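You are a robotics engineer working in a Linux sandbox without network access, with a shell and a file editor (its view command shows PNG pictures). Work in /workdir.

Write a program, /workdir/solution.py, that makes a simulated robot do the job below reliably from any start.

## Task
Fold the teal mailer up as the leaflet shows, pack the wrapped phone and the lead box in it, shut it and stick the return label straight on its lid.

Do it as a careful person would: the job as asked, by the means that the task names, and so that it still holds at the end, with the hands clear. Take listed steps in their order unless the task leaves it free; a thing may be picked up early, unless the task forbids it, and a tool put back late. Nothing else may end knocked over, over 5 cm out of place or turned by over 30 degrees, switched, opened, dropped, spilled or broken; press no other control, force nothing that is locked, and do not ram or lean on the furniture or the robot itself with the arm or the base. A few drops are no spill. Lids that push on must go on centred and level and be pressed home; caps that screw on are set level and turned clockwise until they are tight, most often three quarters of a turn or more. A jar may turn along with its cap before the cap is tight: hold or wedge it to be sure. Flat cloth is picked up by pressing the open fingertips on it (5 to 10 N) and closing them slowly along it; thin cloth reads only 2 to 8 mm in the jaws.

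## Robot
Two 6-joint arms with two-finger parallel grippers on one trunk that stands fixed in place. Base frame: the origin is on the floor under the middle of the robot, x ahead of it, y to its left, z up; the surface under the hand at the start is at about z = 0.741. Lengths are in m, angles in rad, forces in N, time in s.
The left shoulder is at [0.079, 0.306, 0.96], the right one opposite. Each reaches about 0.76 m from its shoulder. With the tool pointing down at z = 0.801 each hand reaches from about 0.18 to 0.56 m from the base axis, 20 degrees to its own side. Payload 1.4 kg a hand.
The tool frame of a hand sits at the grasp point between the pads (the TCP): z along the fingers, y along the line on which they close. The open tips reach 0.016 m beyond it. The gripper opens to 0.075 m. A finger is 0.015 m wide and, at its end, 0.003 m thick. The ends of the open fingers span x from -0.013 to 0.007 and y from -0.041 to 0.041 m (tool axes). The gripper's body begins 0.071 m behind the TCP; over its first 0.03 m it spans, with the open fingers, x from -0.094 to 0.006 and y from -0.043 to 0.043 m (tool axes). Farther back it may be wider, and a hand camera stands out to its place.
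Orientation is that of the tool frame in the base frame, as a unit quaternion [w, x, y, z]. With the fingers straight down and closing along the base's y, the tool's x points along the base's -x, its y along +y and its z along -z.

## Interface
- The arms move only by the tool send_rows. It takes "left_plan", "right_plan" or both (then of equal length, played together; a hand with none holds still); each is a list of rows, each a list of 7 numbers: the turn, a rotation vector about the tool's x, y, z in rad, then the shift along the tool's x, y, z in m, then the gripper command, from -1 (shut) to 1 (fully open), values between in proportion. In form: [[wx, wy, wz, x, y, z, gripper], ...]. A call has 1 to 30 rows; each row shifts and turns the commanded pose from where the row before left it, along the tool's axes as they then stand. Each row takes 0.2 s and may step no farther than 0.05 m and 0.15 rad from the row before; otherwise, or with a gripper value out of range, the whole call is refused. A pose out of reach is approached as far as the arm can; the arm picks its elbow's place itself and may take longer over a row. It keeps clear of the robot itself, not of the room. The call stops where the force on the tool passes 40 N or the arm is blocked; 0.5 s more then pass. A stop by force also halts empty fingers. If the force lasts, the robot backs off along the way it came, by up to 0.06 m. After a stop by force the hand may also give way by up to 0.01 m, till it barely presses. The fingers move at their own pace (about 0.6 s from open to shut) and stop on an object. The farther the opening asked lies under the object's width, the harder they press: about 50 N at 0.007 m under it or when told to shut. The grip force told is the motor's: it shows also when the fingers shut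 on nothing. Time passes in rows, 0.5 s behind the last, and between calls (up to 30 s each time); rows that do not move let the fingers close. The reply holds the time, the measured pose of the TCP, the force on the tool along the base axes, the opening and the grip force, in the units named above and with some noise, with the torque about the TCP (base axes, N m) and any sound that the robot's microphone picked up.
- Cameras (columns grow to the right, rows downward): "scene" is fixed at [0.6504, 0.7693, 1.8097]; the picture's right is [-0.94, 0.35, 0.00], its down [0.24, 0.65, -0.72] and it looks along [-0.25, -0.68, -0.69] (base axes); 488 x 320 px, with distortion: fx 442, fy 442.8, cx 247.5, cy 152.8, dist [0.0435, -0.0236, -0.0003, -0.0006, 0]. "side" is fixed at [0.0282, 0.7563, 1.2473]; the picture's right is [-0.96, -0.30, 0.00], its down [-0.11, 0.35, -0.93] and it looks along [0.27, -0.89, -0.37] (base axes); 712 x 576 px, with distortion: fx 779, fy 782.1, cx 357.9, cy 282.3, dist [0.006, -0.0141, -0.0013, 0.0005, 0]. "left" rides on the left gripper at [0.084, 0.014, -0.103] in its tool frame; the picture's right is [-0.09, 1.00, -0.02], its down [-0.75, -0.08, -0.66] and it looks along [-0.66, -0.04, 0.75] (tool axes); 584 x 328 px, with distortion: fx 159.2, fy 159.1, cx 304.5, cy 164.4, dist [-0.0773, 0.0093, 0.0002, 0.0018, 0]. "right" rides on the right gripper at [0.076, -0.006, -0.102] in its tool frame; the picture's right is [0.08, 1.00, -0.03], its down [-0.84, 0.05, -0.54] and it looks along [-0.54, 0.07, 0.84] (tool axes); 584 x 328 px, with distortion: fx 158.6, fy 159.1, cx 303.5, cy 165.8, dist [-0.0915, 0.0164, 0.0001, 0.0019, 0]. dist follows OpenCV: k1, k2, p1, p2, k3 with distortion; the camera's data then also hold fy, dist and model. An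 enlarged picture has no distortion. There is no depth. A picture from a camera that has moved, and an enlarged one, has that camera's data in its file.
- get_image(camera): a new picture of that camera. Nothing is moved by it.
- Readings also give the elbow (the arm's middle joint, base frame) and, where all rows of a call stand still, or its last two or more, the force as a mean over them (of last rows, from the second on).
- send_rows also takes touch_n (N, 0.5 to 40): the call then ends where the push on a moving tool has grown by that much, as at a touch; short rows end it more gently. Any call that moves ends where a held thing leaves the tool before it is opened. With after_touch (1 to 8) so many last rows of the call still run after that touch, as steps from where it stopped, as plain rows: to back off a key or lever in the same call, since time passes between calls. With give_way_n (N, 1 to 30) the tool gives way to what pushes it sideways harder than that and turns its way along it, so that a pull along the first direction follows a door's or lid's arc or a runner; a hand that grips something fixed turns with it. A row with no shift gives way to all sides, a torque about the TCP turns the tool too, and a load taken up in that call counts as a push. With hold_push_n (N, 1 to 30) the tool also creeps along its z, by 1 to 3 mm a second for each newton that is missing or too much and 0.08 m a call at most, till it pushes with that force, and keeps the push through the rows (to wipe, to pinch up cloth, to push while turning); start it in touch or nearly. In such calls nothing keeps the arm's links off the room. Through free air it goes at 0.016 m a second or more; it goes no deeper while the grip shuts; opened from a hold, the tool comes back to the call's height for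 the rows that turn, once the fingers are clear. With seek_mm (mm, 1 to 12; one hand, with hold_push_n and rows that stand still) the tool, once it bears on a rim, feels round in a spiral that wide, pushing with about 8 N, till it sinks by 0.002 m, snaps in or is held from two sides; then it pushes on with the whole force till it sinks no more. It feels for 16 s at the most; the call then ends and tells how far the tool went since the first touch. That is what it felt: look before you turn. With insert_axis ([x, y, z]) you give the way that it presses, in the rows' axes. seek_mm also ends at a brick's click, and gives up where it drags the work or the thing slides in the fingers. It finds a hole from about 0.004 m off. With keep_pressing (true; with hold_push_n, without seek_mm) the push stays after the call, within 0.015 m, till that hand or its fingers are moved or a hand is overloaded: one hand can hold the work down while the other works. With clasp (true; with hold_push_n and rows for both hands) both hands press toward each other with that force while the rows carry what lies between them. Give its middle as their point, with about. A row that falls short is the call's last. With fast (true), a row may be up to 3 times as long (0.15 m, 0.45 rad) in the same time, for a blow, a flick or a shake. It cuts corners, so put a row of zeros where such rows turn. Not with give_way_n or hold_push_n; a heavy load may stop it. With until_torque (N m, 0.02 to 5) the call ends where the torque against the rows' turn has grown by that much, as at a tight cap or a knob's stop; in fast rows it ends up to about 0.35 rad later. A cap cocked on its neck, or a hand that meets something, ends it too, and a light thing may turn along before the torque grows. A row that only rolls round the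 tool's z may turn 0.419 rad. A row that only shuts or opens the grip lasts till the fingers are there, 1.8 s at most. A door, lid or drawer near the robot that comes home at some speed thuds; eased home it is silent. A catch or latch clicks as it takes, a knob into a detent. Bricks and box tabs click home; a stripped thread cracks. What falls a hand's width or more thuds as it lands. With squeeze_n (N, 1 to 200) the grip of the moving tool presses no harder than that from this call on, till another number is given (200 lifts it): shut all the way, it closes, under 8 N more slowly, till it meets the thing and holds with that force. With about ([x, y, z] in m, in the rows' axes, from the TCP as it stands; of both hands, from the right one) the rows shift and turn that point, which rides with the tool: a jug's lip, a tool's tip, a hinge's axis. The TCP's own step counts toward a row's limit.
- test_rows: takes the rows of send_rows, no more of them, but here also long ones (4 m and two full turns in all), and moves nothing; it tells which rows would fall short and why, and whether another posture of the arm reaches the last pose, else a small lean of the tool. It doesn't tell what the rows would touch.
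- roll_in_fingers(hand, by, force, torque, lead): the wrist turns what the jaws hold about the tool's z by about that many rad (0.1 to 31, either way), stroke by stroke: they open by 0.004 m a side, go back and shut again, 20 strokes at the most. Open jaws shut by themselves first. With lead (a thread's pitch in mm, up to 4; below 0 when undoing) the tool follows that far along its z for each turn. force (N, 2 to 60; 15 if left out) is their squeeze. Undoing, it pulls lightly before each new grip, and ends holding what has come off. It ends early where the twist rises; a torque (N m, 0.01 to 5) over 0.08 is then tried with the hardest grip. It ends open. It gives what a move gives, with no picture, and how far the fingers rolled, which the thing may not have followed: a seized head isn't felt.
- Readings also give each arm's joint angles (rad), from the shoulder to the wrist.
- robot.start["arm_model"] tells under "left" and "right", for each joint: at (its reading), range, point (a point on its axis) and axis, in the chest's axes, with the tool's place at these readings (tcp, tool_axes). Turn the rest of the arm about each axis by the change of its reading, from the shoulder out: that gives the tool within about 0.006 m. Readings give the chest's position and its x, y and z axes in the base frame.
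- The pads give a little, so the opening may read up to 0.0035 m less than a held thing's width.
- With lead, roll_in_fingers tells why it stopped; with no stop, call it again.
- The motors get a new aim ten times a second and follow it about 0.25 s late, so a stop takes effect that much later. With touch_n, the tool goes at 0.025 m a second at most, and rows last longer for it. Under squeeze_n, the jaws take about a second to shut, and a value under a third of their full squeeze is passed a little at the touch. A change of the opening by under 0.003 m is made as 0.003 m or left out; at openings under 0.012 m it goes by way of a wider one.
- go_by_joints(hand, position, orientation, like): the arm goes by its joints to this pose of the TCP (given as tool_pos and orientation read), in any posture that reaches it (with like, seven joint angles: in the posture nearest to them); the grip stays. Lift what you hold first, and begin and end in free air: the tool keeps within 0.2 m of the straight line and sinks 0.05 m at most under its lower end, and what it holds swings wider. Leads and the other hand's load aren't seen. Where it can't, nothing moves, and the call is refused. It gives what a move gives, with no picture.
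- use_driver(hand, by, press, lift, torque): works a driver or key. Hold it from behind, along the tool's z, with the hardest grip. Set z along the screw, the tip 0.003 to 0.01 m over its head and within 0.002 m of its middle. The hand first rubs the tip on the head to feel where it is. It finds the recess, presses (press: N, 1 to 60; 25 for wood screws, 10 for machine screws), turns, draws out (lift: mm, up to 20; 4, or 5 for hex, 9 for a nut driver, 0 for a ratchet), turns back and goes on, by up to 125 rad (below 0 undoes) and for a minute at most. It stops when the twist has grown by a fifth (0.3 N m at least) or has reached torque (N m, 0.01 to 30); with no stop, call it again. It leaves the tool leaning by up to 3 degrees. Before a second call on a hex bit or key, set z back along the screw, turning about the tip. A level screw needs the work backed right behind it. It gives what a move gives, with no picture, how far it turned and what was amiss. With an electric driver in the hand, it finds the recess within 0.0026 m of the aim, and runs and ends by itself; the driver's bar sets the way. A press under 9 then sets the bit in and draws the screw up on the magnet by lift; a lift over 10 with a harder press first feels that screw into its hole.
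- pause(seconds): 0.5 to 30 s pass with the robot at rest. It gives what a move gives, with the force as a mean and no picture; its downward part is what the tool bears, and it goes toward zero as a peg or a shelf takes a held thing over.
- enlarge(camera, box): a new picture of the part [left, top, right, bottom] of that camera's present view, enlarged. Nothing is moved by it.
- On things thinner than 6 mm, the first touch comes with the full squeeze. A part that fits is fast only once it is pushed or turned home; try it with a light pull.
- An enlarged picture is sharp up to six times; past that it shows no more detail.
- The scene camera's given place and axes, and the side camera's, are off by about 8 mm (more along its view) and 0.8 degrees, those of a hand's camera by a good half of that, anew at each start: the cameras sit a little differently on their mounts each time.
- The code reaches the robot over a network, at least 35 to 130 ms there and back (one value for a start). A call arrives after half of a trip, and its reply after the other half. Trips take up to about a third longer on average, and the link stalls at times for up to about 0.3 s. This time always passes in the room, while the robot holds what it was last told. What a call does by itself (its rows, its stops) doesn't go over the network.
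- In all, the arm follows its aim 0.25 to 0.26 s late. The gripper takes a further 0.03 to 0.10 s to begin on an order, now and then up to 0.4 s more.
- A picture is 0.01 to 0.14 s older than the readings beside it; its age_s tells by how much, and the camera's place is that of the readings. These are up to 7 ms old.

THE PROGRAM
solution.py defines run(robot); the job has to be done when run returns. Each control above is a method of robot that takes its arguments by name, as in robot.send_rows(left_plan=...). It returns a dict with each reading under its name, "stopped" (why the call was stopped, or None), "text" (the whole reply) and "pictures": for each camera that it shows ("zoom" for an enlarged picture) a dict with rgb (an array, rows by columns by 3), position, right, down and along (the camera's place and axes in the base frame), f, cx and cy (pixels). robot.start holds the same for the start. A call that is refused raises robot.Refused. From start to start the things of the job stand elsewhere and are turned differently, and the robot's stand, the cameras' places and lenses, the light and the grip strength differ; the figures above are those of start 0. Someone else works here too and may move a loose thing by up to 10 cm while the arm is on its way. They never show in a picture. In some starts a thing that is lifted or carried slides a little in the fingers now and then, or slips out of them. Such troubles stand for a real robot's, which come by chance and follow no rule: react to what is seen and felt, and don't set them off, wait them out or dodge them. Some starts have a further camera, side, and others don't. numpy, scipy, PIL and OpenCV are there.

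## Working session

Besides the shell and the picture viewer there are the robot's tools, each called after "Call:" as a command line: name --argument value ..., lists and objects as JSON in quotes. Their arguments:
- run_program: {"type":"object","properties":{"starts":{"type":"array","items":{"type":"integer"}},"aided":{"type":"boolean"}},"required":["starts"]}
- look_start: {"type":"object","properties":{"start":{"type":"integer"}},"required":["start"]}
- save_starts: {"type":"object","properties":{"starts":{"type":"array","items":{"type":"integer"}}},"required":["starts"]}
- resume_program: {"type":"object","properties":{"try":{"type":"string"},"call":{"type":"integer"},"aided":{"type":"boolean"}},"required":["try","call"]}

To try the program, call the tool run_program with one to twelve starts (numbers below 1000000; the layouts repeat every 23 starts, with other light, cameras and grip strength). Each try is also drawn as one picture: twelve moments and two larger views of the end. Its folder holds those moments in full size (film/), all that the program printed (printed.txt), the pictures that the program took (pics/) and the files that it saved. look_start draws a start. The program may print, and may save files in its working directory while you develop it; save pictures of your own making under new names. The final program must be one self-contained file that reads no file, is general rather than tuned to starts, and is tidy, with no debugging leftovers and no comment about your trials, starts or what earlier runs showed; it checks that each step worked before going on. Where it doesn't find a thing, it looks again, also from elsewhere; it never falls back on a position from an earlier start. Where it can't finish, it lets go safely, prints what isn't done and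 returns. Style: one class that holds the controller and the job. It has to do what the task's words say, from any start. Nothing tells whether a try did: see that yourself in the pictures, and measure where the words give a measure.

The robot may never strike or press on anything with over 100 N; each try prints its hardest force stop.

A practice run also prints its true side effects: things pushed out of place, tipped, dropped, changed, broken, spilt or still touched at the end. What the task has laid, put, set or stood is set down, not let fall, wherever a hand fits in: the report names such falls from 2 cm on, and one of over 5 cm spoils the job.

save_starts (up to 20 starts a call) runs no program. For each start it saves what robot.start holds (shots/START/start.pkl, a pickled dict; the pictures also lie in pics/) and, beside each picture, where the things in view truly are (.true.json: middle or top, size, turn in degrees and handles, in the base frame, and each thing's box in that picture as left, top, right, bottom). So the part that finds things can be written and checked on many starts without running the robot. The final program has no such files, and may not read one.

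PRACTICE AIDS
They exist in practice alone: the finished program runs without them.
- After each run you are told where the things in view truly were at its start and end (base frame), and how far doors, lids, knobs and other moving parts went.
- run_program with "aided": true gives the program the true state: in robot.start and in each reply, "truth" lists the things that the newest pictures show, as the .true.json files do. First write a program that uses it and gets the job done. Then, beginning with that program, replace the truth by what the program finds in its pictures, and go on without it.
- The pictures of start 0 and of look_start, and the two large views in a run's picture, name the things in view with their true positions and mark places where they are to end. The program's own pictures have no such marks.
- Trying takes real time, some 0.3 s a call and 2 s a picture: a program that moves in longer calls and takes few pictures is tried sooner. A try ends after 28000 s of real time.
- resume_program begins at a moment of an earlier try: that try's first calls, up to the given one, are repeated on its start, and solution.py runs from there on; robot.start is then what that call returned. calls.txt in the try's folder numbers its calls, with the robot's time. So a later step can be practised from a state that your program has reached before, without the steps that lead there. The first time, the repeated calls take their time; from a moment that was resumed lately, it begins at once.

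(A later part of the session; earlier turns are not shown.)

```bash
cd /workdir/src; cat e_fold.py
```

```text
    # ------------------------------------------------------------ folding

    def ready(self, *hands):
        """Bring hands to where they overlook the mailer, with the fingers out of the line of sight."""
        for hand in hands:
            self.fly(hand, self.at(hand, 205, max(-85, 260 - self.box[0, 3]), 140, 3,
                                   np.clip((self.box[0, 3] - 340) / 6, 0, 12)), 110)

    def drag(self, goal):
        """Slide the blank to a pose with a hand on each outer wall."""
        for _ in range(4):
            if norm((goal - self.box)[:2, 3]) < 10 and abs(wrap(heading(goal) - heading(self.box))) < 3.5:
                return
            shift, spots = goal @ inv(self.box), {}
            for hand in HANDS:
                options = [self.at(hand, 120, v, 1, 10, back, roll).pose
                           for v, roll, back in product((-10, 35, 85), (90, 60), (0, 10, 20, 30))
                           if v < 56 or not self.folds["back wall"]]
                spots[hand] = min(options, key=lambda spot: round(sum(
                    self.shortfall(hand, raised(frame, height)) for frame in (spot, shift @ spot) for height in (0, 50))))
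                self.fly(hand, Aim(raised(spots[hand], 20), 0), 90)
            self.move_both({hand: [spots[hand], Aim(spots[hand], 0, (0, 0, -3))] for hand in HANDS}, 40)
            ends = {hand: shift @ self.tip(hand) for hand in HANDS}
            aims = {hand: shift @ spots[hand] for hand in HANDS}
            for _ in range(3):
                self.move_both({hand: [Aim(aims[hand], 0, (0, 0, -3))] for hand in HANDS}, 40)
                aims = {hand: pose((ends[hand] - self.tip(hand))[:3, 3].clip(-15, 15) * (0.8, 0.8, 0)) @ aims[hand]
                        for hand in HANDS}
            self.move_both({hand: [shift @ spots[hand], raised(shift @ spots[hand], 90)] for hand in HANDS})
            self.box = goal
            self.look()

    def hold(self, hand, u, v, out, back, roll, force, height=80):
        """Press the card onto the table with shut fingers, leaning back farther if the reach asks for it."""
        while back < 45 and self.box[0, 3] + v > 420 and self.shortfall(hand, self.at(hand, u, v, 40, out, back, roll).pose) > 1:
            back += 4
        spot = self.at(hand, u, v, 2, out, back, roll).pose
        self.fly(hand, Aim(raised(spot, 20), 0), height)
        self.move(hand, spot, Aim(spot, 0, (0, 0, -force)), speed=40)

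    def let_go(self, hand):
        spot = self.arms[hand].goal
        self.move(hand, spot, raised(spot, 20), speed=60)

    def bite(self, tilt, angle=32):
        """Turn the flat left wing up by its edge, which sticks to a pad that was seated on the table; the angle reached."""
        hand = "left"

        def pad(turn, beyond, above=0, force=0, press=0):
            reach, height = 82.5 + 50 * cos(turn) + beyond, 50 * sin(turn) + 6 * sin(tilt) + above
            return self.at(hand, reach, 174, height, 8 - 0.4 * turn, tilt, 0, 20, 1, (-force, 0, -press))

        self.fly(hand, pad(0, 6, 10), 30)
        self.settle(hand)
        self.move(hand, pad(0, 6, -1.5), pad(0, 6, -1.5, 0, 3), speed=18)
        self.move(hand, *[pad(0, -3, -1.5, force, 3) for force in (0, 2, 4, 6)], speed=18)
        for force in (8, 10, 12):
            self.where(hand, 'touch', 1)
            if self.box[:3, 0] @ (self.tip(hand) - pad(0, 0).pose)[:3, 3] >= 0:
                break
            self.move(hand, pad(0, -3, -1.5, force, 3))
        self.move(hand, pad(0, -3, -1.5, 5, 4), pad(0, -3, -1.5, 5, 18), pad(0, -3, -1.5, 6, 18))
        self.move(hand, pad(0, -3, 0, 6))
        seat, turn, reached = self.tip(hand)[2, 3], 0, 0
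        log=[]
        while turn < angle + 10 and reached < angle - 3:
            turn += np.clip((angle - reached) / 3, 2, 8)
            self.move(hand, pad(turn, -3, 0, 6), speed=15)
            rise = np.degrees(np.arcsin(np.clip((self.tip(hand)[2, 3] - seat) / 46, 0, 1)))
            log.append('%.0f:%.0f %.0f'%(turn,rise,norm((self.tip(hand) - pad(rise, -3).pose)[:2, 3])))
            if norm((self.tip(hand) - pad(rise, -3).pose)[:2, 3]) > 12:
                break
            reached = rise
        self.move(hand, pad(turn, -3, 0, 3), pad(turn, 0), pad(turn / 2, 14, 12), pad(turn / 2, 24, 12), speed=40)
        self.shot(half=30, p=self.tip(hand)[:3, 3], save=False);self.note(tilt,*log,'rest',self.ang('left lid wing'))
        return reached

    def scoop(self, tilt):
        """Catch the raised edge of the left wing with shut fingers, and roll them in under it."""
        hand, low = "left", 6 * sin(tilt) - 1

        def fingers(u, w, out, force=0, press=0):
            return self.at(hand, u, 174, low + w, out, tilt, push=(-force, 0, -press))

        self.move(hand, fingers(141, 12, 18), speed=60)
        self.settle(hand)
        self.move(hand, fingers(141, 0, 18), fingers(141, 0, 18, 0, 2),
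                  *[fingers(131, 0, 18, force, 2) for force in (0, 2, 4, 5)], speed=18)
        self.move(hand, fingers(129, 8, 26, 3), fingers(122, 13, 46), speed=18)
        self.move(hand, self.at(hand, 114, 172, 10, 60, 20), speed=30)
        self.shot(half=60, p=self.tip(hand)[:3, 3], save=False);self.where(hand, 'scoop')

    def overlap(self, touch, name, angle):
        """How far shut fingers would sink into a panel's outer face, were it folded by an angle, and that way."""
        index = NAMES.index(name)
        frame = self.box @ panel_frames({**self.folds, name: angle})[index]
        points = apply(inv(frame), self.bulk(Aim(touch, 0))[:2 * len(FINGER)])
        return CARD + points[panel_at(points) == index, 2].max(initial=-99), frame[:3, 2]

    def against(self, hand, name, angle, spot, lean):
        """An aim that lays the shut fingers on a panel's outer face, were it folded by an angle."""
        frame = self.box @ panel_frames({**self.folds, name: angle})[NAMES.index(name)]
        touch = pose(apply(frame, (SIDE[hand] * spot[0], spot[1], 0)), self.at(hand, 0, 0, 0, *lean).pose[:3, :3])
        depth, inward = self.overlap(touch, name, angle)
        touch = pose(-depth * inward) @ touch
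        return Aim(raised(touch, max(0, self.box[2, 3] + 6 - touch[2, 3])), 0)

    def crease(self, hand, name, finger, start, turn):
        """Fold a panel well over and hold it there, so that it springs back only to about square."""
        self.move(hand, *[finger(angle) for angle in np.linspace(start, turn, 8)], speed=50)
        aim = turn
        for _ in range(4):
            angles = np.arange(turn + 5, turn - 40, -1)
            felt = next((angle for angle in angles if self.overlap(self.tip(hand), name, angle)[0] > 0), turn - 40)
            if felt > turn - 2 or aim > turn + 28:
                break
            aim += min(1.3 * (turn - felt), 14)
            self.move(hand, finger(aim), speed=50)
        self.wait(3)
        self.shot(save=False);self.where(hand, 'over %.0f' % turn)

    def press_wall(self, hand, name, finger, start, force):
        """Fold a wall over till its ears bear on the sides, and press it on from there."""
        self.move(hand, *[finger(angle) for angle in np.linspace(start, 160, 7)], speed=50)
        push = self.box[:3, :3] @ (0, -0.55 * force * PANELS[name].outward[1], -force)
        self.move(hand, finger(160)._replace(push=push))
        self.wait(3)
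        self.shot(save=False);self.where(hand, 'pressed %.0f' % force)
        self.move(hand, finger(160), *[finger(angle) for angle in (135, 110, 85, 70)], speed=70)

    def raise_back_wall(self):
        """Get the left fingers under the lid by way of its wing, and sweep the back wall up."""
        hand = "left"
        tilt = next((tilt for tilt in range(0, 36, 3)
                     if self.shortfall(hand, self.at(hand, 100, 174, 30, -6, tilt).pose) < 0.5), 36)
        self.hold("right", 60, 175, 20, 15, 0, 16)
        self.fly(hand, self.at(hand, 130, 174, 40, 8, tilt, 0, 20), 70)
        if any(self.bite(tilt) > 20 for _ in range(3)):
            self.scoop(tilt)
            self.let_go("right")
            self.hold("right", -20, -34, 25, 10, 90, 12)
            path = [(70, 168, 9, 62, 20), (70, 155, 22, 69, 14), (70, 130, 42, 72, 6), (70, 105, 56, 72, 0),
                    (70, 80, 60, 72, 0), (70, 55, 52, 68, -2), (70, 25, 40, 64, -4), (70, 63, 48, 66, -2),
                    (70, 100, 30, 68, 3), (165, 100, 50, 55, 12)]
            self.move(hand, *[self.at(hand, *point) for point in path], speed=40)
        self.let_go("right")
        self.ready(*HANDS)
        self.folds.update({"back wall": 48, "left lid wing": 19})
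        self.look("back wall", "left lid wing")

    def crease_back_wall(self, force=11):
        hand = "left"

        def finger(angle):
            return self.against(hand, "back wall", angle, (68, np.interp(angle, (85, 160), (103, 110))), (np.interp(angle, (70, 130), (70, 60)), -3, 0))

        self.hold("right", -22, -92, 5, 38, 90, 12, 50)
        way_in = [self.at(hand, *point) for point in ((180, 60, 80, 40, 10), (165, 108, 42, 60, 10), (70, 105, 30, 62, 5))]
        self.move(hand, *way_in)
        self.move(hand, self.at(hand, 70, 88, 50, 68, 0), speed=50)
        self.press_wall(hand, "back wall", finger, 85, force)
        self.move(hand, *way_in[::-1])
        self.let_go("right")
        self.ready(*HANDS)
        self.folds.update({"back wall": 85, "left back ear": -10, "right back ear": -10})
        self.look("back wall")

    def turned(self, aim, point, axes):
        """An aim turned about a point of the mailer's frame."""
        return aim._replace(pose=self.box @ pose(point, axes) @ pose(np.negative(point)) @ inv(self.box) @ aim.pose)

    def raise_front_wall(self):
        """Tip the mailer by the lid's right wing, so that the left fingers get under the front wall."""
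        hand, tilt = "left", self.folds["back wall"] - 87

        def wing(u, w, gap, forward=tilt):
            return self.turned(self.at("right", u, 56, w, 45, 0, 90, gap), (0, 56, 0), rx(forward))

        def edge(angle, gap=0, radius=32):
            return self.turned(self.at(hand, 62, -56, radius, 10, 0, 90, gap), (0, -56, 0), rx(90 - angle))

        upright = wing(114, 126, 0, 6)
        self.move("right", wing(160, 150, 60), wing(114, 126, 60), wing(114, 126, 13))
        self.squeeze("right", 15)
        self.move("right", upright, self.turned(upright, (138, 0, 0), ry(12)), speed=40)
        self.fly(hand, self.at(hand, 62, -140, 22, 5, 30, 90, 60, -1), 90)
        self.move(hand, self.at(hand, 62, -92, 22, 5, 43, 90, 60, -1), speed=50)
        self.move_both({"right": [upright], hand: [self.at(hand, 62, -88, 23, 5, 43, 90, 30, -1)]}, speed=40)
        self.move(hand, self.at(hand, 62, -88, 21, 5, 43, 90, 13, -1), speed=20)
        self.squeeze(hand, 25)
        self.move_both({"right": [wing(114, 126, 0)], hand: [edge(47)]}, speed=50)
        self.release("right", 60)
        self.move("right", wing(165, 150, 60), speed=70)
        self.move(hand, *[edge(angle) for angle in (65, 85, 105)], speed=50)
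        self.move(hand, *[edge(angle) for angle in (85, 65)], speed=50)
        self.release(hand, 30)
        self.move(hand, edge(65, 30, 80), self.at(hand, 90, -120, 90, 30, 20, 90))
        self.ready(*HANDS)
        self.folds["front wall"] = 50
        self.look("front wall")

    def crease_front_wall(self):
        hand = "left"

        def finger(angle):
            return self.against(hand, "front wall", angle, (68, -np.interp(angle, (45, 90), (106, 100))), (42, 20, 90))

        self.hold("right", 0, 22, 42, 10, 90, 12, 100)
        start = 38
        self.move(hand, self.at(hand, 90, -125, 90, 42, 20, 90), self.at(hand, 68, -125, 35, 42, 20, 90), finger(start))
        self.press_wall(hand, "front wall", finger, start, 1)
        self.let_go("right")
        self.ready(*HANDS)
        self.folds["front wall"] = 85
        self.look("front wall", "left front ear", "right front ear")

    def fold_ear(self, hand, end, turn=148):
        """Sweep an ear inward, low down and with the very fingertips, so that its wall stays up."""
        name, sign = f"{hand} {end} ear", 1 if end == "back" else -1
        # Along the ear's turn: its angle, the finger's place on the flat blank, and its lean out and back.
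        course = np.transpose({"back": [(-15, 129, 82, 50, 26), (50, 129, 70, 50, 26), (90, 129, 68, 48, 28), (140, 129, 67, 30, 38)],
                               "front": [(-15, 131, 72, 48, 24), (50, 130, 68, 52, 20), (90, 129, 68, 53, 16), (140, 129, 67, 52, 15)]}[end])

        def finger(angle):
            u, v, out, back = (np.interp(angle, course[0], values) for values in course[1:])
            return self.against(hand, name, angle, (u, sign * v), (out, back, 0))

        def beside(aim, outward, upward):
            return Aim(pose(self.box[:3, :3] @ (outward * SIDE[hand], 0, upward)) @ aim.pose, 0)

        start = self.folds[name] - 15
        self.move(hand, beside(finger(start), 35, 40), finger(start))
        self.crease(hand, name, finger, start, turn)
        self.move(hand, *[finger(angle) for angle in np.linspace(turn, 60, 5)[1:]], speed=60)
        self.move(hand, beside(finger(60), 45, 40))
        self.folds[name] = 0.57 * turn

    def wall_grip(self, hand, gap=0, press=0, tip=0, height=3):
        """An aim with the front wall between the fingers, one of which stands on the base; tipped to that side."""
        aim = self.at(hand, 68, -56 - gap / 12, height, 10, 1.5, 90, gap, push=(0, 0, -press))
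        return self.turned(aim, (SIDE[hand] * 91, 0, 0), ry(SIDE[hand] * tip))

    def take_front_wall(self, hand):
        self.fly(hand, self.wall_grip(hand, 40, height=25), 80)
        self.move(hand, self.wall_grip(hand, 13, height=6), speed=50)
        self.settle(hand)
        self.squeeze(hand, 3)
        self.move(hand, self.wall_grip(hand), self.wall_grip(hand, press=8), speed=20)
        self.squeeze(hand, 30)
        self.folds["front wall"] = 88

    def leave_front_wall(self, hand):
        self.move(hand, self.arms[hand].goal)
        self.release(hand, 24)
        self.move(hand, raised(self.arms[hand].goal, 80))

    def fold_ears(self, hand):
        self.take_front_wall(OTHER[hand])
        self.look(hands=[hand])
        for end in ("back", "front"):
            self.fold_ear(hand, end)
        self.ready(hand)
        self.look(f"{hand} back ear", f"{hand} front ear", hands=[hand])

    def straddle(self, hand, outer, bend):
        """The inner finger on a side's inner wall, and the outer finger behind its outer wall, at these folds."""
        out = np.interp(outer + bend, (90, 135, 180, 265), (48, 40, 28, 0))
        u = 91 + 58 * cos(outer) + 40 * cos(outer + bend) - 6 * sin(bend / 2) ** 2
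        w = 58 * sin(outer) + 40 * sin(outer + bend) + 3 * sin(bend)
        upto = min(outer, 90)
        gap = min((95 + 58 * cos(upto) - u) / cos(out), ((95 - u) * sin(upto) + w * cos(upto)) / sin(upto + out))
        return self.at(hand, u, -8, w, out, min(40, 12 + (outer + bend) / 7), 0, np.clip(gap, 14 * (bend > 20), OPEN), -1)

    def right_back_wall(self):
        """Push the back wall upright again after its ears have been folded."""
        hand = "left"
        way_in = [self.at(hand, *point) for point in ((180, 60, 80, 40, 10), (165, 95, 45, 60, 10), (70, 92, 40, 62, 5))]
        self.move(hand, *way_in)
        self.move(hand, self.at(hand, 70, 47, 47, 64, 0), speed=40)
        self.wait(4)
        self.shot(save=False);self.where(hand, 'nudge')
        self.move(hand, *way_in[::-1])
        self.ready(hand)
        self.folds["back wall"] = 87
        self.look("back wall", hands=[hand])

    def fold_side(self, hand):
        """Roll a side over its ears and home, while the other hand holds the front wall."""
        other = OTHER[hand]
        parts = [f"{hand} {part}" for part in ("outer wall", "wall top", "inner wall", "front ear", "back ear")]
        self.move(other, self.wall_grip(other, press=1, tip=11), speed=30)
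        self.fly(hand, self.at(hand, 222, -8, 30, 35, 15, 0), 110)
        self.move(hand, self.at(hand, 186, -8, 18, 45, 15, 0), speed=50)
        self.peek('tipped')
        self.move(other, self.wall_grip(other, press=1), self.wall_grip(other, press=10), speed=30)
        self.move(hand, *[self.straddle(hand, outer, 14) for outer in (25, 40, 55, 70, 80)], speed=35)
        self.move(hand, *[self.straddle(hand, 92, bend) for bend in (15, 35, 55, 75, 90)], speed=35)
        self.see(hand, 'bent', -1)
        self.lock_side(hand)
        self.folds.update(dict.fromkeys(parts, 90))
        self.ready(hand)
        self.peek('end')
        self.look(hands=[hand])

    def lock_side(self, hand):
        down = np.array([0, 0, -1.0])
        for bend in (112, 135, 155):
            self.move(hand, self.straddle(hand, 90, bend)._replace(push=2 * down), speed=35)
        self.see(hand, '155', -1)
        self.move(hand, self.at(hand, 91, -4, 26, 0, 38, 0, 13), speed=20)
        self.squeeze(hand, 6)
        self.wait(1);self.see(hand, 'pinch')
        for k in range(6):
            if self.opening(hand) < 8: break
            if k % 2: self.squeeze(hand, 6 + 6 * k); self.wait(1)
            else: self.move(hand, self.at(hand, 91, -4, 28, 14, 38, 0), self.at(hand, 91, -4, 26, 0, 38, 0), speed=20)
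            self.see(hand, 'again')
        self.move(hand, self.at(hand, 91, 0, 18, 0, 38, 0, push=12 * down), speed=10)
        self.see(hand, 'down')
        self.move(hand, self.at(hand, 91, -4, 18, 0, 38, 0))
        self.release(hand, 13)
        self.move(hand, self.at(hand, 91, -4, 22, 0, 38, 0, 50))
        self.fly(hand, self.at(hand, 100, -40, 100, 10, 30, 0, 60), 90)

    def fold_wing(self, hand):
        """Sweep a wing round with one finger, and pinch it toward the lid with the other behind that."""
        def finger(angle, radius=38, gap=None):
            depth = radius * sin(angle)
            gap = gap or max(14, depth + 10)
            aim = self.at(hand, 86 + radius * cos(angle), 58 - min(depth, gap), 112, 52, 0, 90, gap, -1)
            return self.turned(aim, (0, 56, 58), rx(5))

        self.take_front_wall(OTHER[hand])
        self.move(hand, self.at(hand, 165, 20, 120, 45, 5, 90, 14), self.at(hand, 160, 80, 110, 52, 0, 90, 14))
        self.move(hand, finger(-35, 48), *map(finger, (0, 20, 40, 65, 90, 110, 130)), finger(140, 42, 13), speed=35)
        self.see(hand, 'wing', -1)
        self.wait(3)
        self.move(hand, finger(140, 42, 50), finger(90, 50, 70), finger(45, 75, 70), speed=50)
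        self.move(hand, self.at(hand, 165, 20, 120, 45, 5, 90, 50))
        self.leave_front_wall(OTHER[hand])
        self.ready(*HANDS)
        self.folds[hand + " lid wing"] = 90
        self.look("lid", hand + " lid wing")

    def on_tuck(self, lid, tuck, radius, back, gap, finger=0, push=(0, 0, 0)):
        """An aim for the left hand on the tuck flap, were the lid and the flap folded by these angles."""
        v = 56 - 110 * sin(lid) - radius * sin(lid + tuck)
        w = 58 + 110 * cos(lid) + radius * cos(lid + tuck)
        return self.turned(self.at("left", 15, v, w, 30, 0, 90, gap, finger, push), (0, v, w), rx(back))

    def crease_tuck(self):
        """Pinch the tuck flap and bend it over while bearing down, so that the mailer stays put."""
        hand = "left"

        def pinch(lid, tuck, gap=0, radius=25, push=(0, 0, 0)):
            return self.on_tuck(lid, tuck, radius, lid + tuck, gap, 0, push)

        lid = self.folds["lid"] + self.folds["back wall"] - 90
        self.fly(hand, pinch(lid, 0, 50, 70), 240)
        self.move(hand, pinch(lid, 0, 50), pinch(lid, 0, 13), speed=60)
        self.squeeze(hand, 30)
        self.move(hand, pinch(-2, 0, push=(0, 0, -8)), pinch(-6, 25, push=(0, 1.5, -8)), pinch(-9, 50, push=(0, 1.5, -8)), speed=40)
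        self.move(hand, pinch(-12, 80, push=(0, 1.5, -8)), pinch(-14, 104, push=(0, 1.5, -8)), speed=40)
        self.wait(2)
        self.see(hand, '100')
        self.move(hand, pinch(-7, 85, push=(0, 1, -6)), pinch(0, 60), speed=40)
        self.release(hand, 30)
        self.move(hand, pinch(0, 60, 30, 75))
        self.ready(hand)
        self.folds["tuck flap"] = 60
        self.look("lid", "tuck flap")

    def shut_lid(self):
        """Pinch the tuck flap toward the lid, swing both down, let the flap go inside the front wall and press it home."""
        hand = "left"

        def wedge(lid, tuck, back, spare=0, force=2):
            return self.on_tuck(lid, tuck, 37, back, (37 * sin(tuck) + 1.5) / cos(back - lid) + spare, -1, (0, 0, -force))

        lid, tuck = self.folds["lid"] + self.folds["back wall"] - 90, self.folds["tuck flap"]
        self.fly(hand, wedge(lid, tuck - 25, 0, 25, 0), 220)
        self.settle(hand)
        self.move(hand, wedge(lid, tuck, 0, 12, 1), wedge(8, 85, -3, 5, 2), wedge(16, 95, -6, 2, 2), speed=30)
        self.move(hand, wedge(24, 108, -8), *[wedge(lid, 119, lid - 33) for lid in (32, 42, 54)], speed=30)
        self.see(hand, 'l54', -1)
        self.move(hand, *[wedge(lid, 119, lid - 33) for lid in (62, 69)], speed=30)
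        self.see(hand, 'l74', 1)

        def press(w, back, gap, force=0):
            return self.turned(self.at(hand, 15, -15, w, 30, 0, 90, gap, 1, (0, 0, -force)), (0, -15, w), rx(back))

        self.move(hand, press(79, 22, 42, 2), press(77, 0, 48, 2), press(76, 0, 70, 2), speed=30)
        self.see(hand, 'open', 1)
        self.move(hand, press(60, 0, 70, 2), speed=20)
        self.see(hand, 'down', 1)
        for f in (6,):
            self.move(hand, press(58, 0, 70, f), speed=20)
            self.see(hand, 'press', 1)
        self.let_go(hand);self.ready(hand);self.wait(3)
        self.folds.update({"front wall": 89, "back wall": 91, "lid": 91, "tuck flap": 88})
        self.peek('free');self.look("lid")
```

```bash
cd /workdir/src; cat c_see.py d_things.py
```

```text
    # ------------------------------------------------------------ sight

    @staticmethod
    def camera_pose(picture):
        return pose(1e3 * np.array(picture["position"]), squared([picture[k] for k in ("right", "down", "along")]))

    def eye(self, hand):
        arm = self.arms[hand]
        return self.tip(hand) @ arm.mount @ twist(arm.errors[4])

    def view(self, hand, points=None, corner=None):
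        """An undistorted picture from a hand's camera, enlarged to hold the given points or one corner."""
        f, centre, size = self.arms[hand].lens
        middle, half = size / 2, size / 2
        if corner is not None:
            middle, half = size * (0.5 + 0.24 * np.array(corner)), 0.26 * size
        if points is not None:
            seen = apply(inv(self.eye(hand)), points)
            pixels = np.clip(f * seen[:, :2] / np.maximum(seen[:, 2:], 10) + centre, 0, size)
            half = size * np.clip(((np.ptp(pixels, axis=0) / 2 + 12) / size).max(), 0.1, 0.5)
            middle = np.clip((pixels.min(0) + pixels.max(0)) / 2, half, size - half)
        box = np.round(np.r_[middle - half, middle + half]).astype(int).tolist()
        picture = self.robot.enlarge(camera=hand, box=box)["pictures"]["zoom"]
        rgb = cv2.GaussianBlur(picture["rgb"].astype(np.float32), (0, 0), 0.7)
        return View(self.eye(hand), picture["f"], np.array([picture["cx"], picture["cy"]]), rgb, *self.find_teal(rgb))

    @staticmethod
    def find_teal(rgb):
        """How teal each pixel is, and its vote for being card: 1, -1, or 0 where it is too dark to tell."""
        hue = np.log((rgb[..., 1:].mean(2) + 8) / (rgb[..., 0] + 8))
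        card = hue > 0.55 * np.median(np.r_[0.5, hue[hue > 0.25]])
        dark = rgb[..., 1] < 0.8 * np.median(np.r_[80, rgb[card, 1]])
        return rgb @ np.float32([-1.25, 0.5, 0.5]), np.float32(np.where(card, 1, dark - 1.0))

    @staticmethod
    def project(view, points):
        seen = apply(inv(view.pose), points)
        return view.f * seen[..., :2] / np.maximum(seen[..., 2:], 1) + view.centre

    @staticmethod
    def sample(image, pixels, outside=np.nan):
        """An image's values at an array of pixels."""
        grid = np.float32(pixels).reshape(-1, pixels.shape[-2], 2)
        values = cv2.remap(image, grid, None, cv2.INTER_LINEAR, borderValue=(outside,) * 3)
        return values.reshape(pixels.shape[:-1] + image.shape[2:])

    def outline(self, names=NAMES, box=None, folds=None):
        """Points along the edges of some of the mailer's panels."""
        chosen = np.isin(EDGES.panel, [NAMES.index(name) for name in names])
        frames = ((self.box if box is None else box) @ panel_frames(self.folds if folds is None else folds))
        frames = frames[EDGES.panel[chosen]]
        return np.einsum("nij,nj->ni", frames[:, :3, :3], EDGES.place[chosen]) + frames[:, :3, 3]

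    def visible_edges(self, view, box, folds):
        """The edge points that a view should show: places, pixels, outward normals there, panels."""
        frames = box @ panel_frames(folds)
        back = inv(frames)
        eyes = (back @ view.pose[:, 3])[:, :3]
        face = np.sign(eyes[EDGES.panel, 2])
        bent = np.array([folds[name] for name in NAMES])[EDGES.hinge] > 35
        broad = abs(eyes[EDGES.panel, 2]) > 0.15 * norm(eyes[EDGES.panel] - EDGES.place, axis=1)
        keep = broad & ((EDGES.hinge == 0) | bent & (face < 0))
        panel = EDGES.panel[keep]
        axes = frames[panel, :3, :3]
        place, tangent, outward = (np.einsum("nij,nj->ni", axes, vectors[keep])
                                   for vectors in (EDGES.place, EDGES.tangent, EDGES.outward))
        place += frames[panel, :3, 3] + CARD * face[keep, None] * axes[:, :, 2]
        local = place @ back[:, :3, :3].transpose(0, 2, 1) + back[:, None, :3, 3]
        share = eyes[:, None, 2] / (eyes[:, None, 2] - local[..., 2] + 1e-9)
        pierced = panel_at(eyes[:, None] + share[..., None] * (local - eyes[:, None]))
        hidden = ((share > 0) & (share < 0.997) & (pierced == np.arange(len(NAMES))[:, None])).any(0)
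        pixel = self.project(view, place)
        normal = (self.project(view, place + tangent) - pixel)[:, ::-1] * (1, -1)
        normal *= np.sign(((self.project(view, place + outward) - pixel) * normal).sum(1))[:, None]
        normal /= norm(normal, axis=1)[:, None] + 1e-9
        keep = ~hidden & (pixel > 3).all(1) & (pixel < np.array(view.teal.shape[::-1]) - 4).all(1)
        return place[keep], pixel[keep], normal[keep], panel[keep]

    def edge_strength(self, view, pixel, normal, reach):
        """How much the picture looks like a teal panel's edge at offsets along the normals."""
        offsets = np.arange(-reach - 2, reach + 2.01, 0.5)
        line = pixel[:, None] + offsets[:, None] * normal[:, None]
        aside = normal[:, None, ::-1] * (1.5, -1.5)
        teal = sum(self.sample(view.teal, line + k * aside) for k in (-1, 0, 1)) / 3
        inside = teal[:, :-8]
        drop = (teal[:, 2:-6] + teal[:, 3:-5] - teal[:, 5:-3] - teal[:, 6:-2]) / 2
        strength = np.nan_to_num(np.maximum(drop, -0.5 * drop))
        return offsets[4:-4], strength, np.nan_to_num(inside)

    def fit(self, views, box, folds, hinges=(), slack=(15, 15, 1, 0.002, 0.002, 0.1), reaches=(16, 10, 6, 4, 3)):
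        """Pull the mailer's pose and some of its folds onto the edges in the views."""
        spread = np.r_[slack, [10] * len(hinges)]
        total, folds = np.zeros(len(spread)), dict(folds)
        result = SimpleNamespace(box=box, folds=folds, count=0, share=0, information=None)
        for reach in reaches:
            matches = [self.match_edges(view, box, folds, hinges, reach) for view in views]
            slope, miss, found = (np.concatenate(part) for part in zip(*matches))
            if found.sum() < 15:
                return result
            step = np.zeros(len(spread))
            for width in (1, 0.5, 0.25, 0.2):
                weight = found / (1 + ((miss - slope @ step) / (width * reach)) ** 2) ** 2
                information = slope.T @ (slope * weight[:, None])
                step = np.linalg.solve(information + np.diag(spread ** -2.0),
                                       slope.T @ (weight * miss) - total / spread ** 2)
            total += step
            box = box @ twist(step)
            for name, change in zip(hinges, step[6:]):
                folds[name] += change
        close = found & (abs(miss - slope @ step) < 1.5)
        return SimpleNamespace(box=box, folds=folds, count=close.sum(), share=close.mean(), information=information)

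    def match_edges(self, view, box, folds, hinges, reach):
        """For each visible edge point: its pixel's rates of change, the offset of its edge, whether one was found."""
        place, pixel, normal, panel = self.visible_edges(view, box, folds)
        if not len(place):
            return np.zeros((0, 6 + len(hinges))), np.zeros(0), np.zeros(0, bool)
        offsets, strength, inside = self.edge_strength(view, pixel, normal, reach)
        peak = (strength[:, 1:-1] >= strength[:, :-2]) & (strength[:, 1:-1] > strength[:, 2:])
        contrast = (strength / (abs(inside) + 15) * (inside > 6))[:, 1:-1] * peak
        best = (np.minimum(contrast, 0.3) * (1 - 0.5 * abs(offsets[1:-1]) / reach)).argmax(1)
        rows = np.arange(len(best))
        before, top, after = (strength[rows, best + k] for k in range(3))
        miss = offsets[best + 1] + np.clip(0.25 * (before - after) / np.minimum(before - 2 * top + after, -1e-6), -1, 1)
        motions = [np.broadcast_to(axis, place.shape) for axis in box[:3, :3].T]
        motions += [np.cross(axis, place - box[:3, 3]) for axis in box[:3, :3].T]
        frames = box @ panel_frames(folds)
        for name in hinges:
            index, (_, hinge, outward, _) = NAMES.index(name), PANELS[name]
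            axis = np.radians(frames[index, :3, :3] @ (outward[1], -outward[0], 0))
            motions.append(np.cross(axis, place - apply(frames[index], (*hinge, 0))) * CARRIES[index, panel, None])
        moved = self.project(view, place + 1e-4 * np.array(motions))
        return 1e4 * ((moved - pixel) * normal).sum(2).T, miss, contrast[rows, best] > 0.07

    def search(self, views, box, reach, turn):
        """The place near a pose where the mailer, folded as it is, best covers the teal in the views."""
        grid = np.array(list(product(np.arange(-205, 210, 15), np.arange(-110, 280, 15), [0])), float)
        grid = grid[panel_at(grid) < 255]
        frames = panel_frames(self.folds)[panel_at(grid)]
        skin = np.einsum("nij,nj->ni", frames[:, :3, :3], grid) + frames[:, :3, 3]
        for _ in range(3):
            shifts = np.array(list(product(*[np.linspace(-reach, reach, 13)] * 2, [0])))
            options = []
            for angle in np.linspace(-turn, turn, 11):
                turned = box @ pose(axes=rz(angle))
                points = apply(turned, skin) + shifts[:, None]
                cover = sum(self.sample(view.vote, self.project(view, points), 0).mean(1) for view in views)
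                options.append((cover.max(), pose(shifts[cover.argmax()]) @ turned))
            box = max(options, key=lambda option: option[0])[1]
            reach, turn = reach / 4, turn / 3.5
        return box

    def cover(self, views, box, folds):
        """The teal area within the mailer's outline in the views, less the area that is not teal."""
        frames, area = box @ panel_frames(folds), 0
        corners = [apply(frame, np.c_[panel.outline, np.zeros(len(panel.outline))])
                   for frame, panel in zip(frames, PANELS.values())]
        for view in views:
            shape = np.zeros(view.vote[::2, ::2].shape, np.float32)
            for points in corners:
                cv2.fillPoly(shape, [np.int32(4 * self.project(view, points).clip(-3e3, 3e3))], 1, shift=3)
            area += (shape * view.vote[::2, ::2]).sum() * (2 * norm((view.pose - box)[:3, 3]) / view.f) ** 2
        return area

    def support(self, views, box, folds):
        """How well the views agree with a state of the mailer, by its outline and its edges."""
        score = self.cover(views, box, folds) / 1000
        for view in views:
            _, pixel, normal, _ = self.visible_edges(view, box, folds)
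            if len(pixel):
                _, strength, inside = self.edge_strength(view, pixel, normal, 3)
                contrast = (strength / (abs(inside) + 15) * (inside > 6)).max(1)
                score += (np.minimum(contrast, 0.2) - 0.07 * abs(self.sample(view.vote, pixel, 0))).sum()
        return score

    def scan(self, views, state, name):
        """The fold of one hinge that the views support best."""
        angles = np.arange(-48, 140, 3.0)
        scores = [self.support(views, state.box, {**state.folds, name: angle}) for angle in angles]
        scores = np.convolve(scores, [0.25, 0.5, 0.25], "valid") - abs(angles[1:-1] - self.folds[name]) / 25
        return angles[1 + scores.argmax()]

    def look(self, *names, hands=HANDS):
        """Find the mailer and its folds anew; the named hinges are searched over their whole range."""
        points = np.vstack([self.outline(folds={**self.folds, **dict.fromkeys(names, angle)}) for angle in (0, 90)])
        return self.interpret([self.view(hand, points) for hand in hands], names)

    def interpret(self, views, names):
        def improve(best, boxes, folds, reaches=(16, 10, 6, 4, 3)):
            for box in boxes:
                state = self.fit(views, box, folds, free, reaches=reaches)
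                state.merit = self.support(views, state.box, state.folds) + 150 * state.share
                best = state if best is None or state.merit > best.merit else best
            return best

        def around(box):
            return [box @ pose((u, v, 0)) for u, v in product((0, -11, 11), repeat=2)]

        free = [name for name in NAMES if name in names or name in ("front wall", "back wall") and self.folds[name]]
        found = improve(None, around(self.box), self.folds)
        if found.share < 0.55:
            found = improve(found, around(self.search(views, self.box, 110, 30)), self.folds)
        for name in names:
            found = improve(found, [found.box], {**found.folds, name: self.scan(views, found, name)}, (8, 5, 3))
        self.box, self.folds = self.level(found.box), found.folds
        return found

    def level(self, box):
        return pose((*box[:2, 3], self.box[2, 3]), rz(heading(box)))

    # ------------------------------------------------------------ calibration

    def sight_blank(self, hand, guess):
        """The flat blank's pose as one hand's camera sees it, with what is needed to calibrate by it."""
        view = self.view(hand, apply(guess, 1.25 * EDGES.place))
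        slack = (50, 50, 50, 0.1, 0.1, 0.2)
        found = self.fit([view], guess, self.folds, slack=slack, reaches=(30, 20, 12, 8, 5, 3, 3))
        if found.share < 0.6:
            again = self.fit([view], self.search([view], guess, 130, 40), self.folds, slack=slack,
                             reaches=(30, 20, 12, 8, 5, 3, 3))
            found = max(found, again, key=lambda result: result.count)
        if found.count < 100 or found.share < 0.45:
            return None
        joints = self.read_joints(hand)
        noise = 0.3 * inv(found.information) + np.diag([0.3] * 3 + [0.001] * 3) ** 2
        return SimpleNamespace(box=found.box, seen=inv(view.pose) @ found.box, joints=joints,
                               terms=self.error_terms(hand, joints, self.arms[hand].sense),
                               weight=np.linalg.cholesky(inv(noise)).T)

    def fit_errors(self, hand, sights):
        """The arm's errors and the blank's pose that explain the sights best, and each sight's misfit."""
        arm = self.arms[hand]

        def unpack(x):
            return x[:30].reshape(5, 6) * ERROR_SIZE, self.box @ twist(x[30:] * (50, 50, 50, 0.003, 0.003, 0.2))

        def misfits(x):
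            errors, box = unpack(x)
            mount = arm.mount @ twist(errors[4])
            eyes = [self.chain(hand, s.joints + (errors[:4] * s.terms).sum(0))[0] @ mount for s in sights]
            return np.array([s.weight @ untwist(inv(eye @ s.seen) @ box) for eye, s in zip(eyes, sights)])

        x = np.zeros(36)
        for loss in ("linear", "soft_l1"):
            x = least_squares(lambda x: np.r_[misfits(x).ravel(), x], x, loss=loss, f_scale=3, max_nfev=6).x
        return (*unpack(x), np.sqrt((misfits(x) ** 2).mean(1)))

    def calibrate(self):
        """Find the blank, and each arm's errors from views of it in many postures."""
        self.move_both({hand: [self.rest_pose(hand)] for hand in HANDS}, 200)
        self.box = self.search([self.view(hand) for hand in HANDS], self.box, 240, 70)
        postures = [(130, 60, 150, 20, 0, 0), (190, 20, 75, 10, 0, 30), (60, 40, 110, -5, 5, 0),
                    (0, 70, 130, 10, 30, -15), (70, 110, 150, 35, 25, 10), (60, 50, 100, 55, 10, 0),
                    (150, 70, 80, 50, -15, 20), (60, 70, 140, 35, -20, 70), (120, 60, 90, 10, 0, 95),
                    (40, 40, 150, 10, 30, 80), (110, 20, 90, 25, 45, 60), (170, 60, 170, 25, 10, 40)]
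        blanks = {}
        for hand in HANDS:
            sign, sights = SIDE[hand], []
            anchor = np.array([np.clip(self.box[0, 3], 320, 420), np.clip(self.box[1, 3], -80, 30), self.box[2, 3]])
            for k, (u, v, w, out, back, roll) in enumerate(postures):
                axes = rz(-90) @ ry(sign * out) @ rx(back) @ rz(sign * roll) @ DOWN
                goal = pose(anchor + (v, -sign * u, w), axes)
                self.move(hand, Aim(goal, 0), goal, speed=200)
                sight = self.sight_blank(hand, sights[-1].box if sights else self.box)
                sights += [sight] if sight else []
            self.park(hand)
            self.arms[hand].errors, blanks[hand], misfit = self.fit_errors(hand, sights)
            self.note("cal", hand, len(sights), misfit.round(1), untwist(blanks[hand]).round(3))
        middle = blend(blanks["left"], blanks["right"], 0.5)
        self.box = pose(middle[:3, 3], rz(heading(middle)))
        for hand, arm in self.arms.items():
            arm.base = self.box @ inv(blanks[hand])
            arm.goal = self.tip(hand, arm.joints)


    # ------------------------------------------------------------ loose things

    def spot(self, views, thing, around, half):
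        """Poses of whatever looks like a thing's top, in a square around a point at that height."""
        steps = np.arange(-half, half + 1.0)
        grid = np.dstack([*np.meshgrid(steps, steps), np.zeros((len(steps),) * 2)]) + around
        rgb = np.max([self.sample(view.rgb, self.project(view, grid), 0) for view in views], axis=0)
        rgb = cv2.GaussianBlur(rgb, (0, 0), 0.7)
        mask = cv2.morphologyEx(thing.mark(rgb), cv2.MORPH_OPEN, np.ones((3, 3), np.uint8))
        found = []
        for contour in cv2.findContours(mask, cv2.RETR_LIST, cv2.CHAIN_APPROX_SIMPLE)[0]:
            middle, size, angle = cv2.minAreaRect(contour)
            misfit = (abs(np.sort(size)[::-1] - thing.mark_size) / np.sqrt(thing.mark_size)).max()
            if misfit < 1.7 and -cv2.contourArea(contour, True) > 0.55 * np.prod(size):
                place = around + np.r_[np.subtract(middle, half), 0]
                found.append((misfit, pose(place, rz(angle + 90 * (size[1] > size[0])))))
        return [top for _, top in sorted(found, key=lambda pair: pair[0])]

    def survey(self, hand, things):
        """Look from one place after another till each thing has shown twice at the same spot."""
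        sightings = {thing: [] for thing in things}
        for looker, (x, y, height, out, back, roll) in product((hand, OTHER[hand]), LOOKOUTS):
            sign, table = SIDE[looker], self.box[2, 3] - CARD
            axes = rz(-90) @ ry(sign * out) @ rx(back) @ rz(sign * roll) @ DOWN
            self.fly(looker, Aim(pose((x, -sign * y, table + height), axes), OPEN), height)
            views = [self.view(looker, corner=corner) for corner in product((-1, 1), repeat=2)]
            for thing, before in list(sightings.items()):
                found = self.spot(views, thing, np.array([500, -sign * 230, table + thing.size[2]]), 340)
                again = [top for top in found if any(norm((top - old)[:2, 3]) < 14 for old in before)]
                before += found
                if again:
                    self.places[thing] = again[0]
                    del sightings[thing]
            if not sightings:
                return
        raise Unfinished("the " + " and the ".join(thing.name for thing in sightings) + " could not be found")

    def check_place(self, hand, thing):
        """Look closely at where a thing was; its shift since then, or None if it is gone."""
        old = self.places[thing]
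        view = self.view(hand, apply(old, lattice((-100, -80, 0), (100, 80, 0), 100)))
        found = self.spot([view], thing, old[:3, 3], 150)
        if not found:
            return None
        turn = wrap(heading(found[0]) - heading(old), 180)
        self.places[thing] = pose(found[0][:3, 3], rz(heading(old) + turn))
        return norm((found[0] - old)[:2, 3]) + abs(turn)

    def plan_grasp(self, thing, goal):
        """The best way to carry a thing: its cost, the hand's pose against the thing, and the thing's last pose."""
        top, options = self.places[thing], []
        other = LEAD_BOX if thing is PHONE else PHONE
        for flip, pitch, tilt in product((0, 180), (0, -15, 15, -30, 30), (0, -10, 10)):
            grasp = pose((0, 0, 5 + abs(tilt) / 3 - thing.size[2]), rz(flip) @ rx(180 + tilt) @ ry(pitch))
            cost = self.shortfall("left", top @ grasp) + abs(pitch) / 30 + abs(tilt) / 5
            if cost < 12:
                for end in (goal, goal @ pose(axes=rz(180))):
                    options.append((cost + self.shortfall("left", end @ grasp), grasp, end))
        shifted = [(cost + abs(shift) / 20, pose((shift, 0, 0)) @ grasp, end)
                   for cost, grasp, end in options for shift in (0, -15, 15, -28, 28)]
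        cramped = [max(0, 8 - clearance(self.bulk(Aim(top @ grasp, thing.size[1] + 17)), self.places[other], other.size))
                   for _, grasp, _ in shifted]
        return min([(cost + tight / 2, *rest) for (cost, *rest), tight in zip(shifted, cramped)],
                   key=lambda option: option[0], default=(np.inf, None, None))

    def pull_nearer(self, thing):
        """Draw a thing that lies too far away toward the shoulder, with the fingertips on its top."""
        top = self.places[thing]
        away = (top[:3, 3] - self.arms["left"].points[0]) * (1, 1, 0)
        bearing = np.degrees(np.arctan2(away[1], away[0]))
        spots = [pose(top[:3, 3], rz(bearing - 90) @ rx(lean) @ rz(-90) @ DOWN) for lean in range(20, 60, 5)]
        spot = min(spots, key=lambda frame: round(self.shortfall("left", raised(frame, 30))))
        shift = pose(-away / norm(away) * np.clip(norm(away) - 470, 50, 130))
        self.fly("left", Aim(raised(spot, 25), 0), 70)
        self.move("left", spot, Aim(spot, 0, (0, 0, -7)), Aim(shift @ spot, 0, (0, 0, -7)), shift @ spot,
                  raised(shift @ spot, 60), speed=50)
        self.survey("left", [thing])

    def holds(self, hand, thing):
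        return abs(self.opening(hand) - thing.size[1]) < 11

    def carry(self, thing, goal, height, slant=np.eye(4)):
        """Take a thing to a pose with the left hand, its underside passing at a height; False if that failed."""
        hand, wide = "left", thing.size[1] + 17
        for _ in range(3):
            _, grasp, end = self.plan_grasp(thing, goal)
            if grasp is None:
                self.pull_nearer(thing)
                return False
            self.fly(hand, Aim(self.places[thing] @ grasp @ pose((0, 0, -70)), OPEN), height + 50)
            shift = self.check_place(hand, thing)
            if shift is None:
                self.survey(hand, [thing])
            elif shift < 20:
                break
        top = self.places[thing]
        self.move(hand, Aim(raised(top @ grasp, 30), wide))
        self.settle(hand, 2)
        self.move(hand, top @ grasp, speed=50)
        self.squeeze(hand, thing.squeeze, thing.size[1] - 18)
        self.wait(0.5)
        self.note('grasp', thing.name, untwist(grasp), self.opening(hand))
        level = self.box[2, 3] + height + thing.size[2]
        path = [raised(frame @ grasp, level - frame[2, 3]) for frame in (top, slant @ end)]
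        held = self.holds(hand, thing) and self.move(hand, *path, speed=120) and self.holds(hand, thing)
        if held:
            self.settle(hand, 2)
            held = self.move(hand, end @ grasp, speed=60) and self.holds(hand, thing)
        self.release(hand, min(OPEN, self.opening(hand) + 8 if held else wide))
        self.move(hand, raised(slant @ self.arms[hand].goal, 80))
        self.grip(hand, OPEN)
        self.places[thing] = pose(end[:3, 3], rz(heading(end)))
        if not held or self.check_place(hand, thing) is None:
            self.survey(hand, [thing])
            return False
        return True

    def clear_away(self, left):
        """Set the phone and the lead box down beyond a line on the left."""
        self.survey("left", [PHONE, LEAD_BOX])
        front = np.clip(self.box[0, 3] - 70, 310, 420)
        spots = lattice((front, left + 75, self.box[2, 3] - CARD), (front + 100, left + 175, self.box[2, 3] - CARD), 20)
        for _ in range(7):
            plans = []
            for thing, other in ((PHONE, LEAD_BOX), (LEAD_BOX, PHONE)):
                top = self.places[thing]
                if footprint(top, thing.size)[:, 1].min() < left - 10 or top[0, 3] > 560:
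                    goals = [pose(spot + (0, 0, thing.size[2]), rz(90)) for spot in spots]
                    taken = np.vstack([footprint(self.places[other], other.size), self.outline()])
                    goal = min(goals, key=lambda goal: 20 * max(0, 35 - clearance(taken, goal, thing.size))
                               + goal[1, 3] + abs(goal[0, 3] - front - 100 * (thing is PHONE)) / 2)
                    plans.append((self.plan_grasp(thing, goal)[0] + top[0, 3] / 200, thing, goal))
            if not plans:
                return
            self.carry(*min(plans, key=lambda plan: plan[0])[1:], 35)
            self.things()
        raise Unfinished("the phone and the lead box could not be moved off the blank")
```

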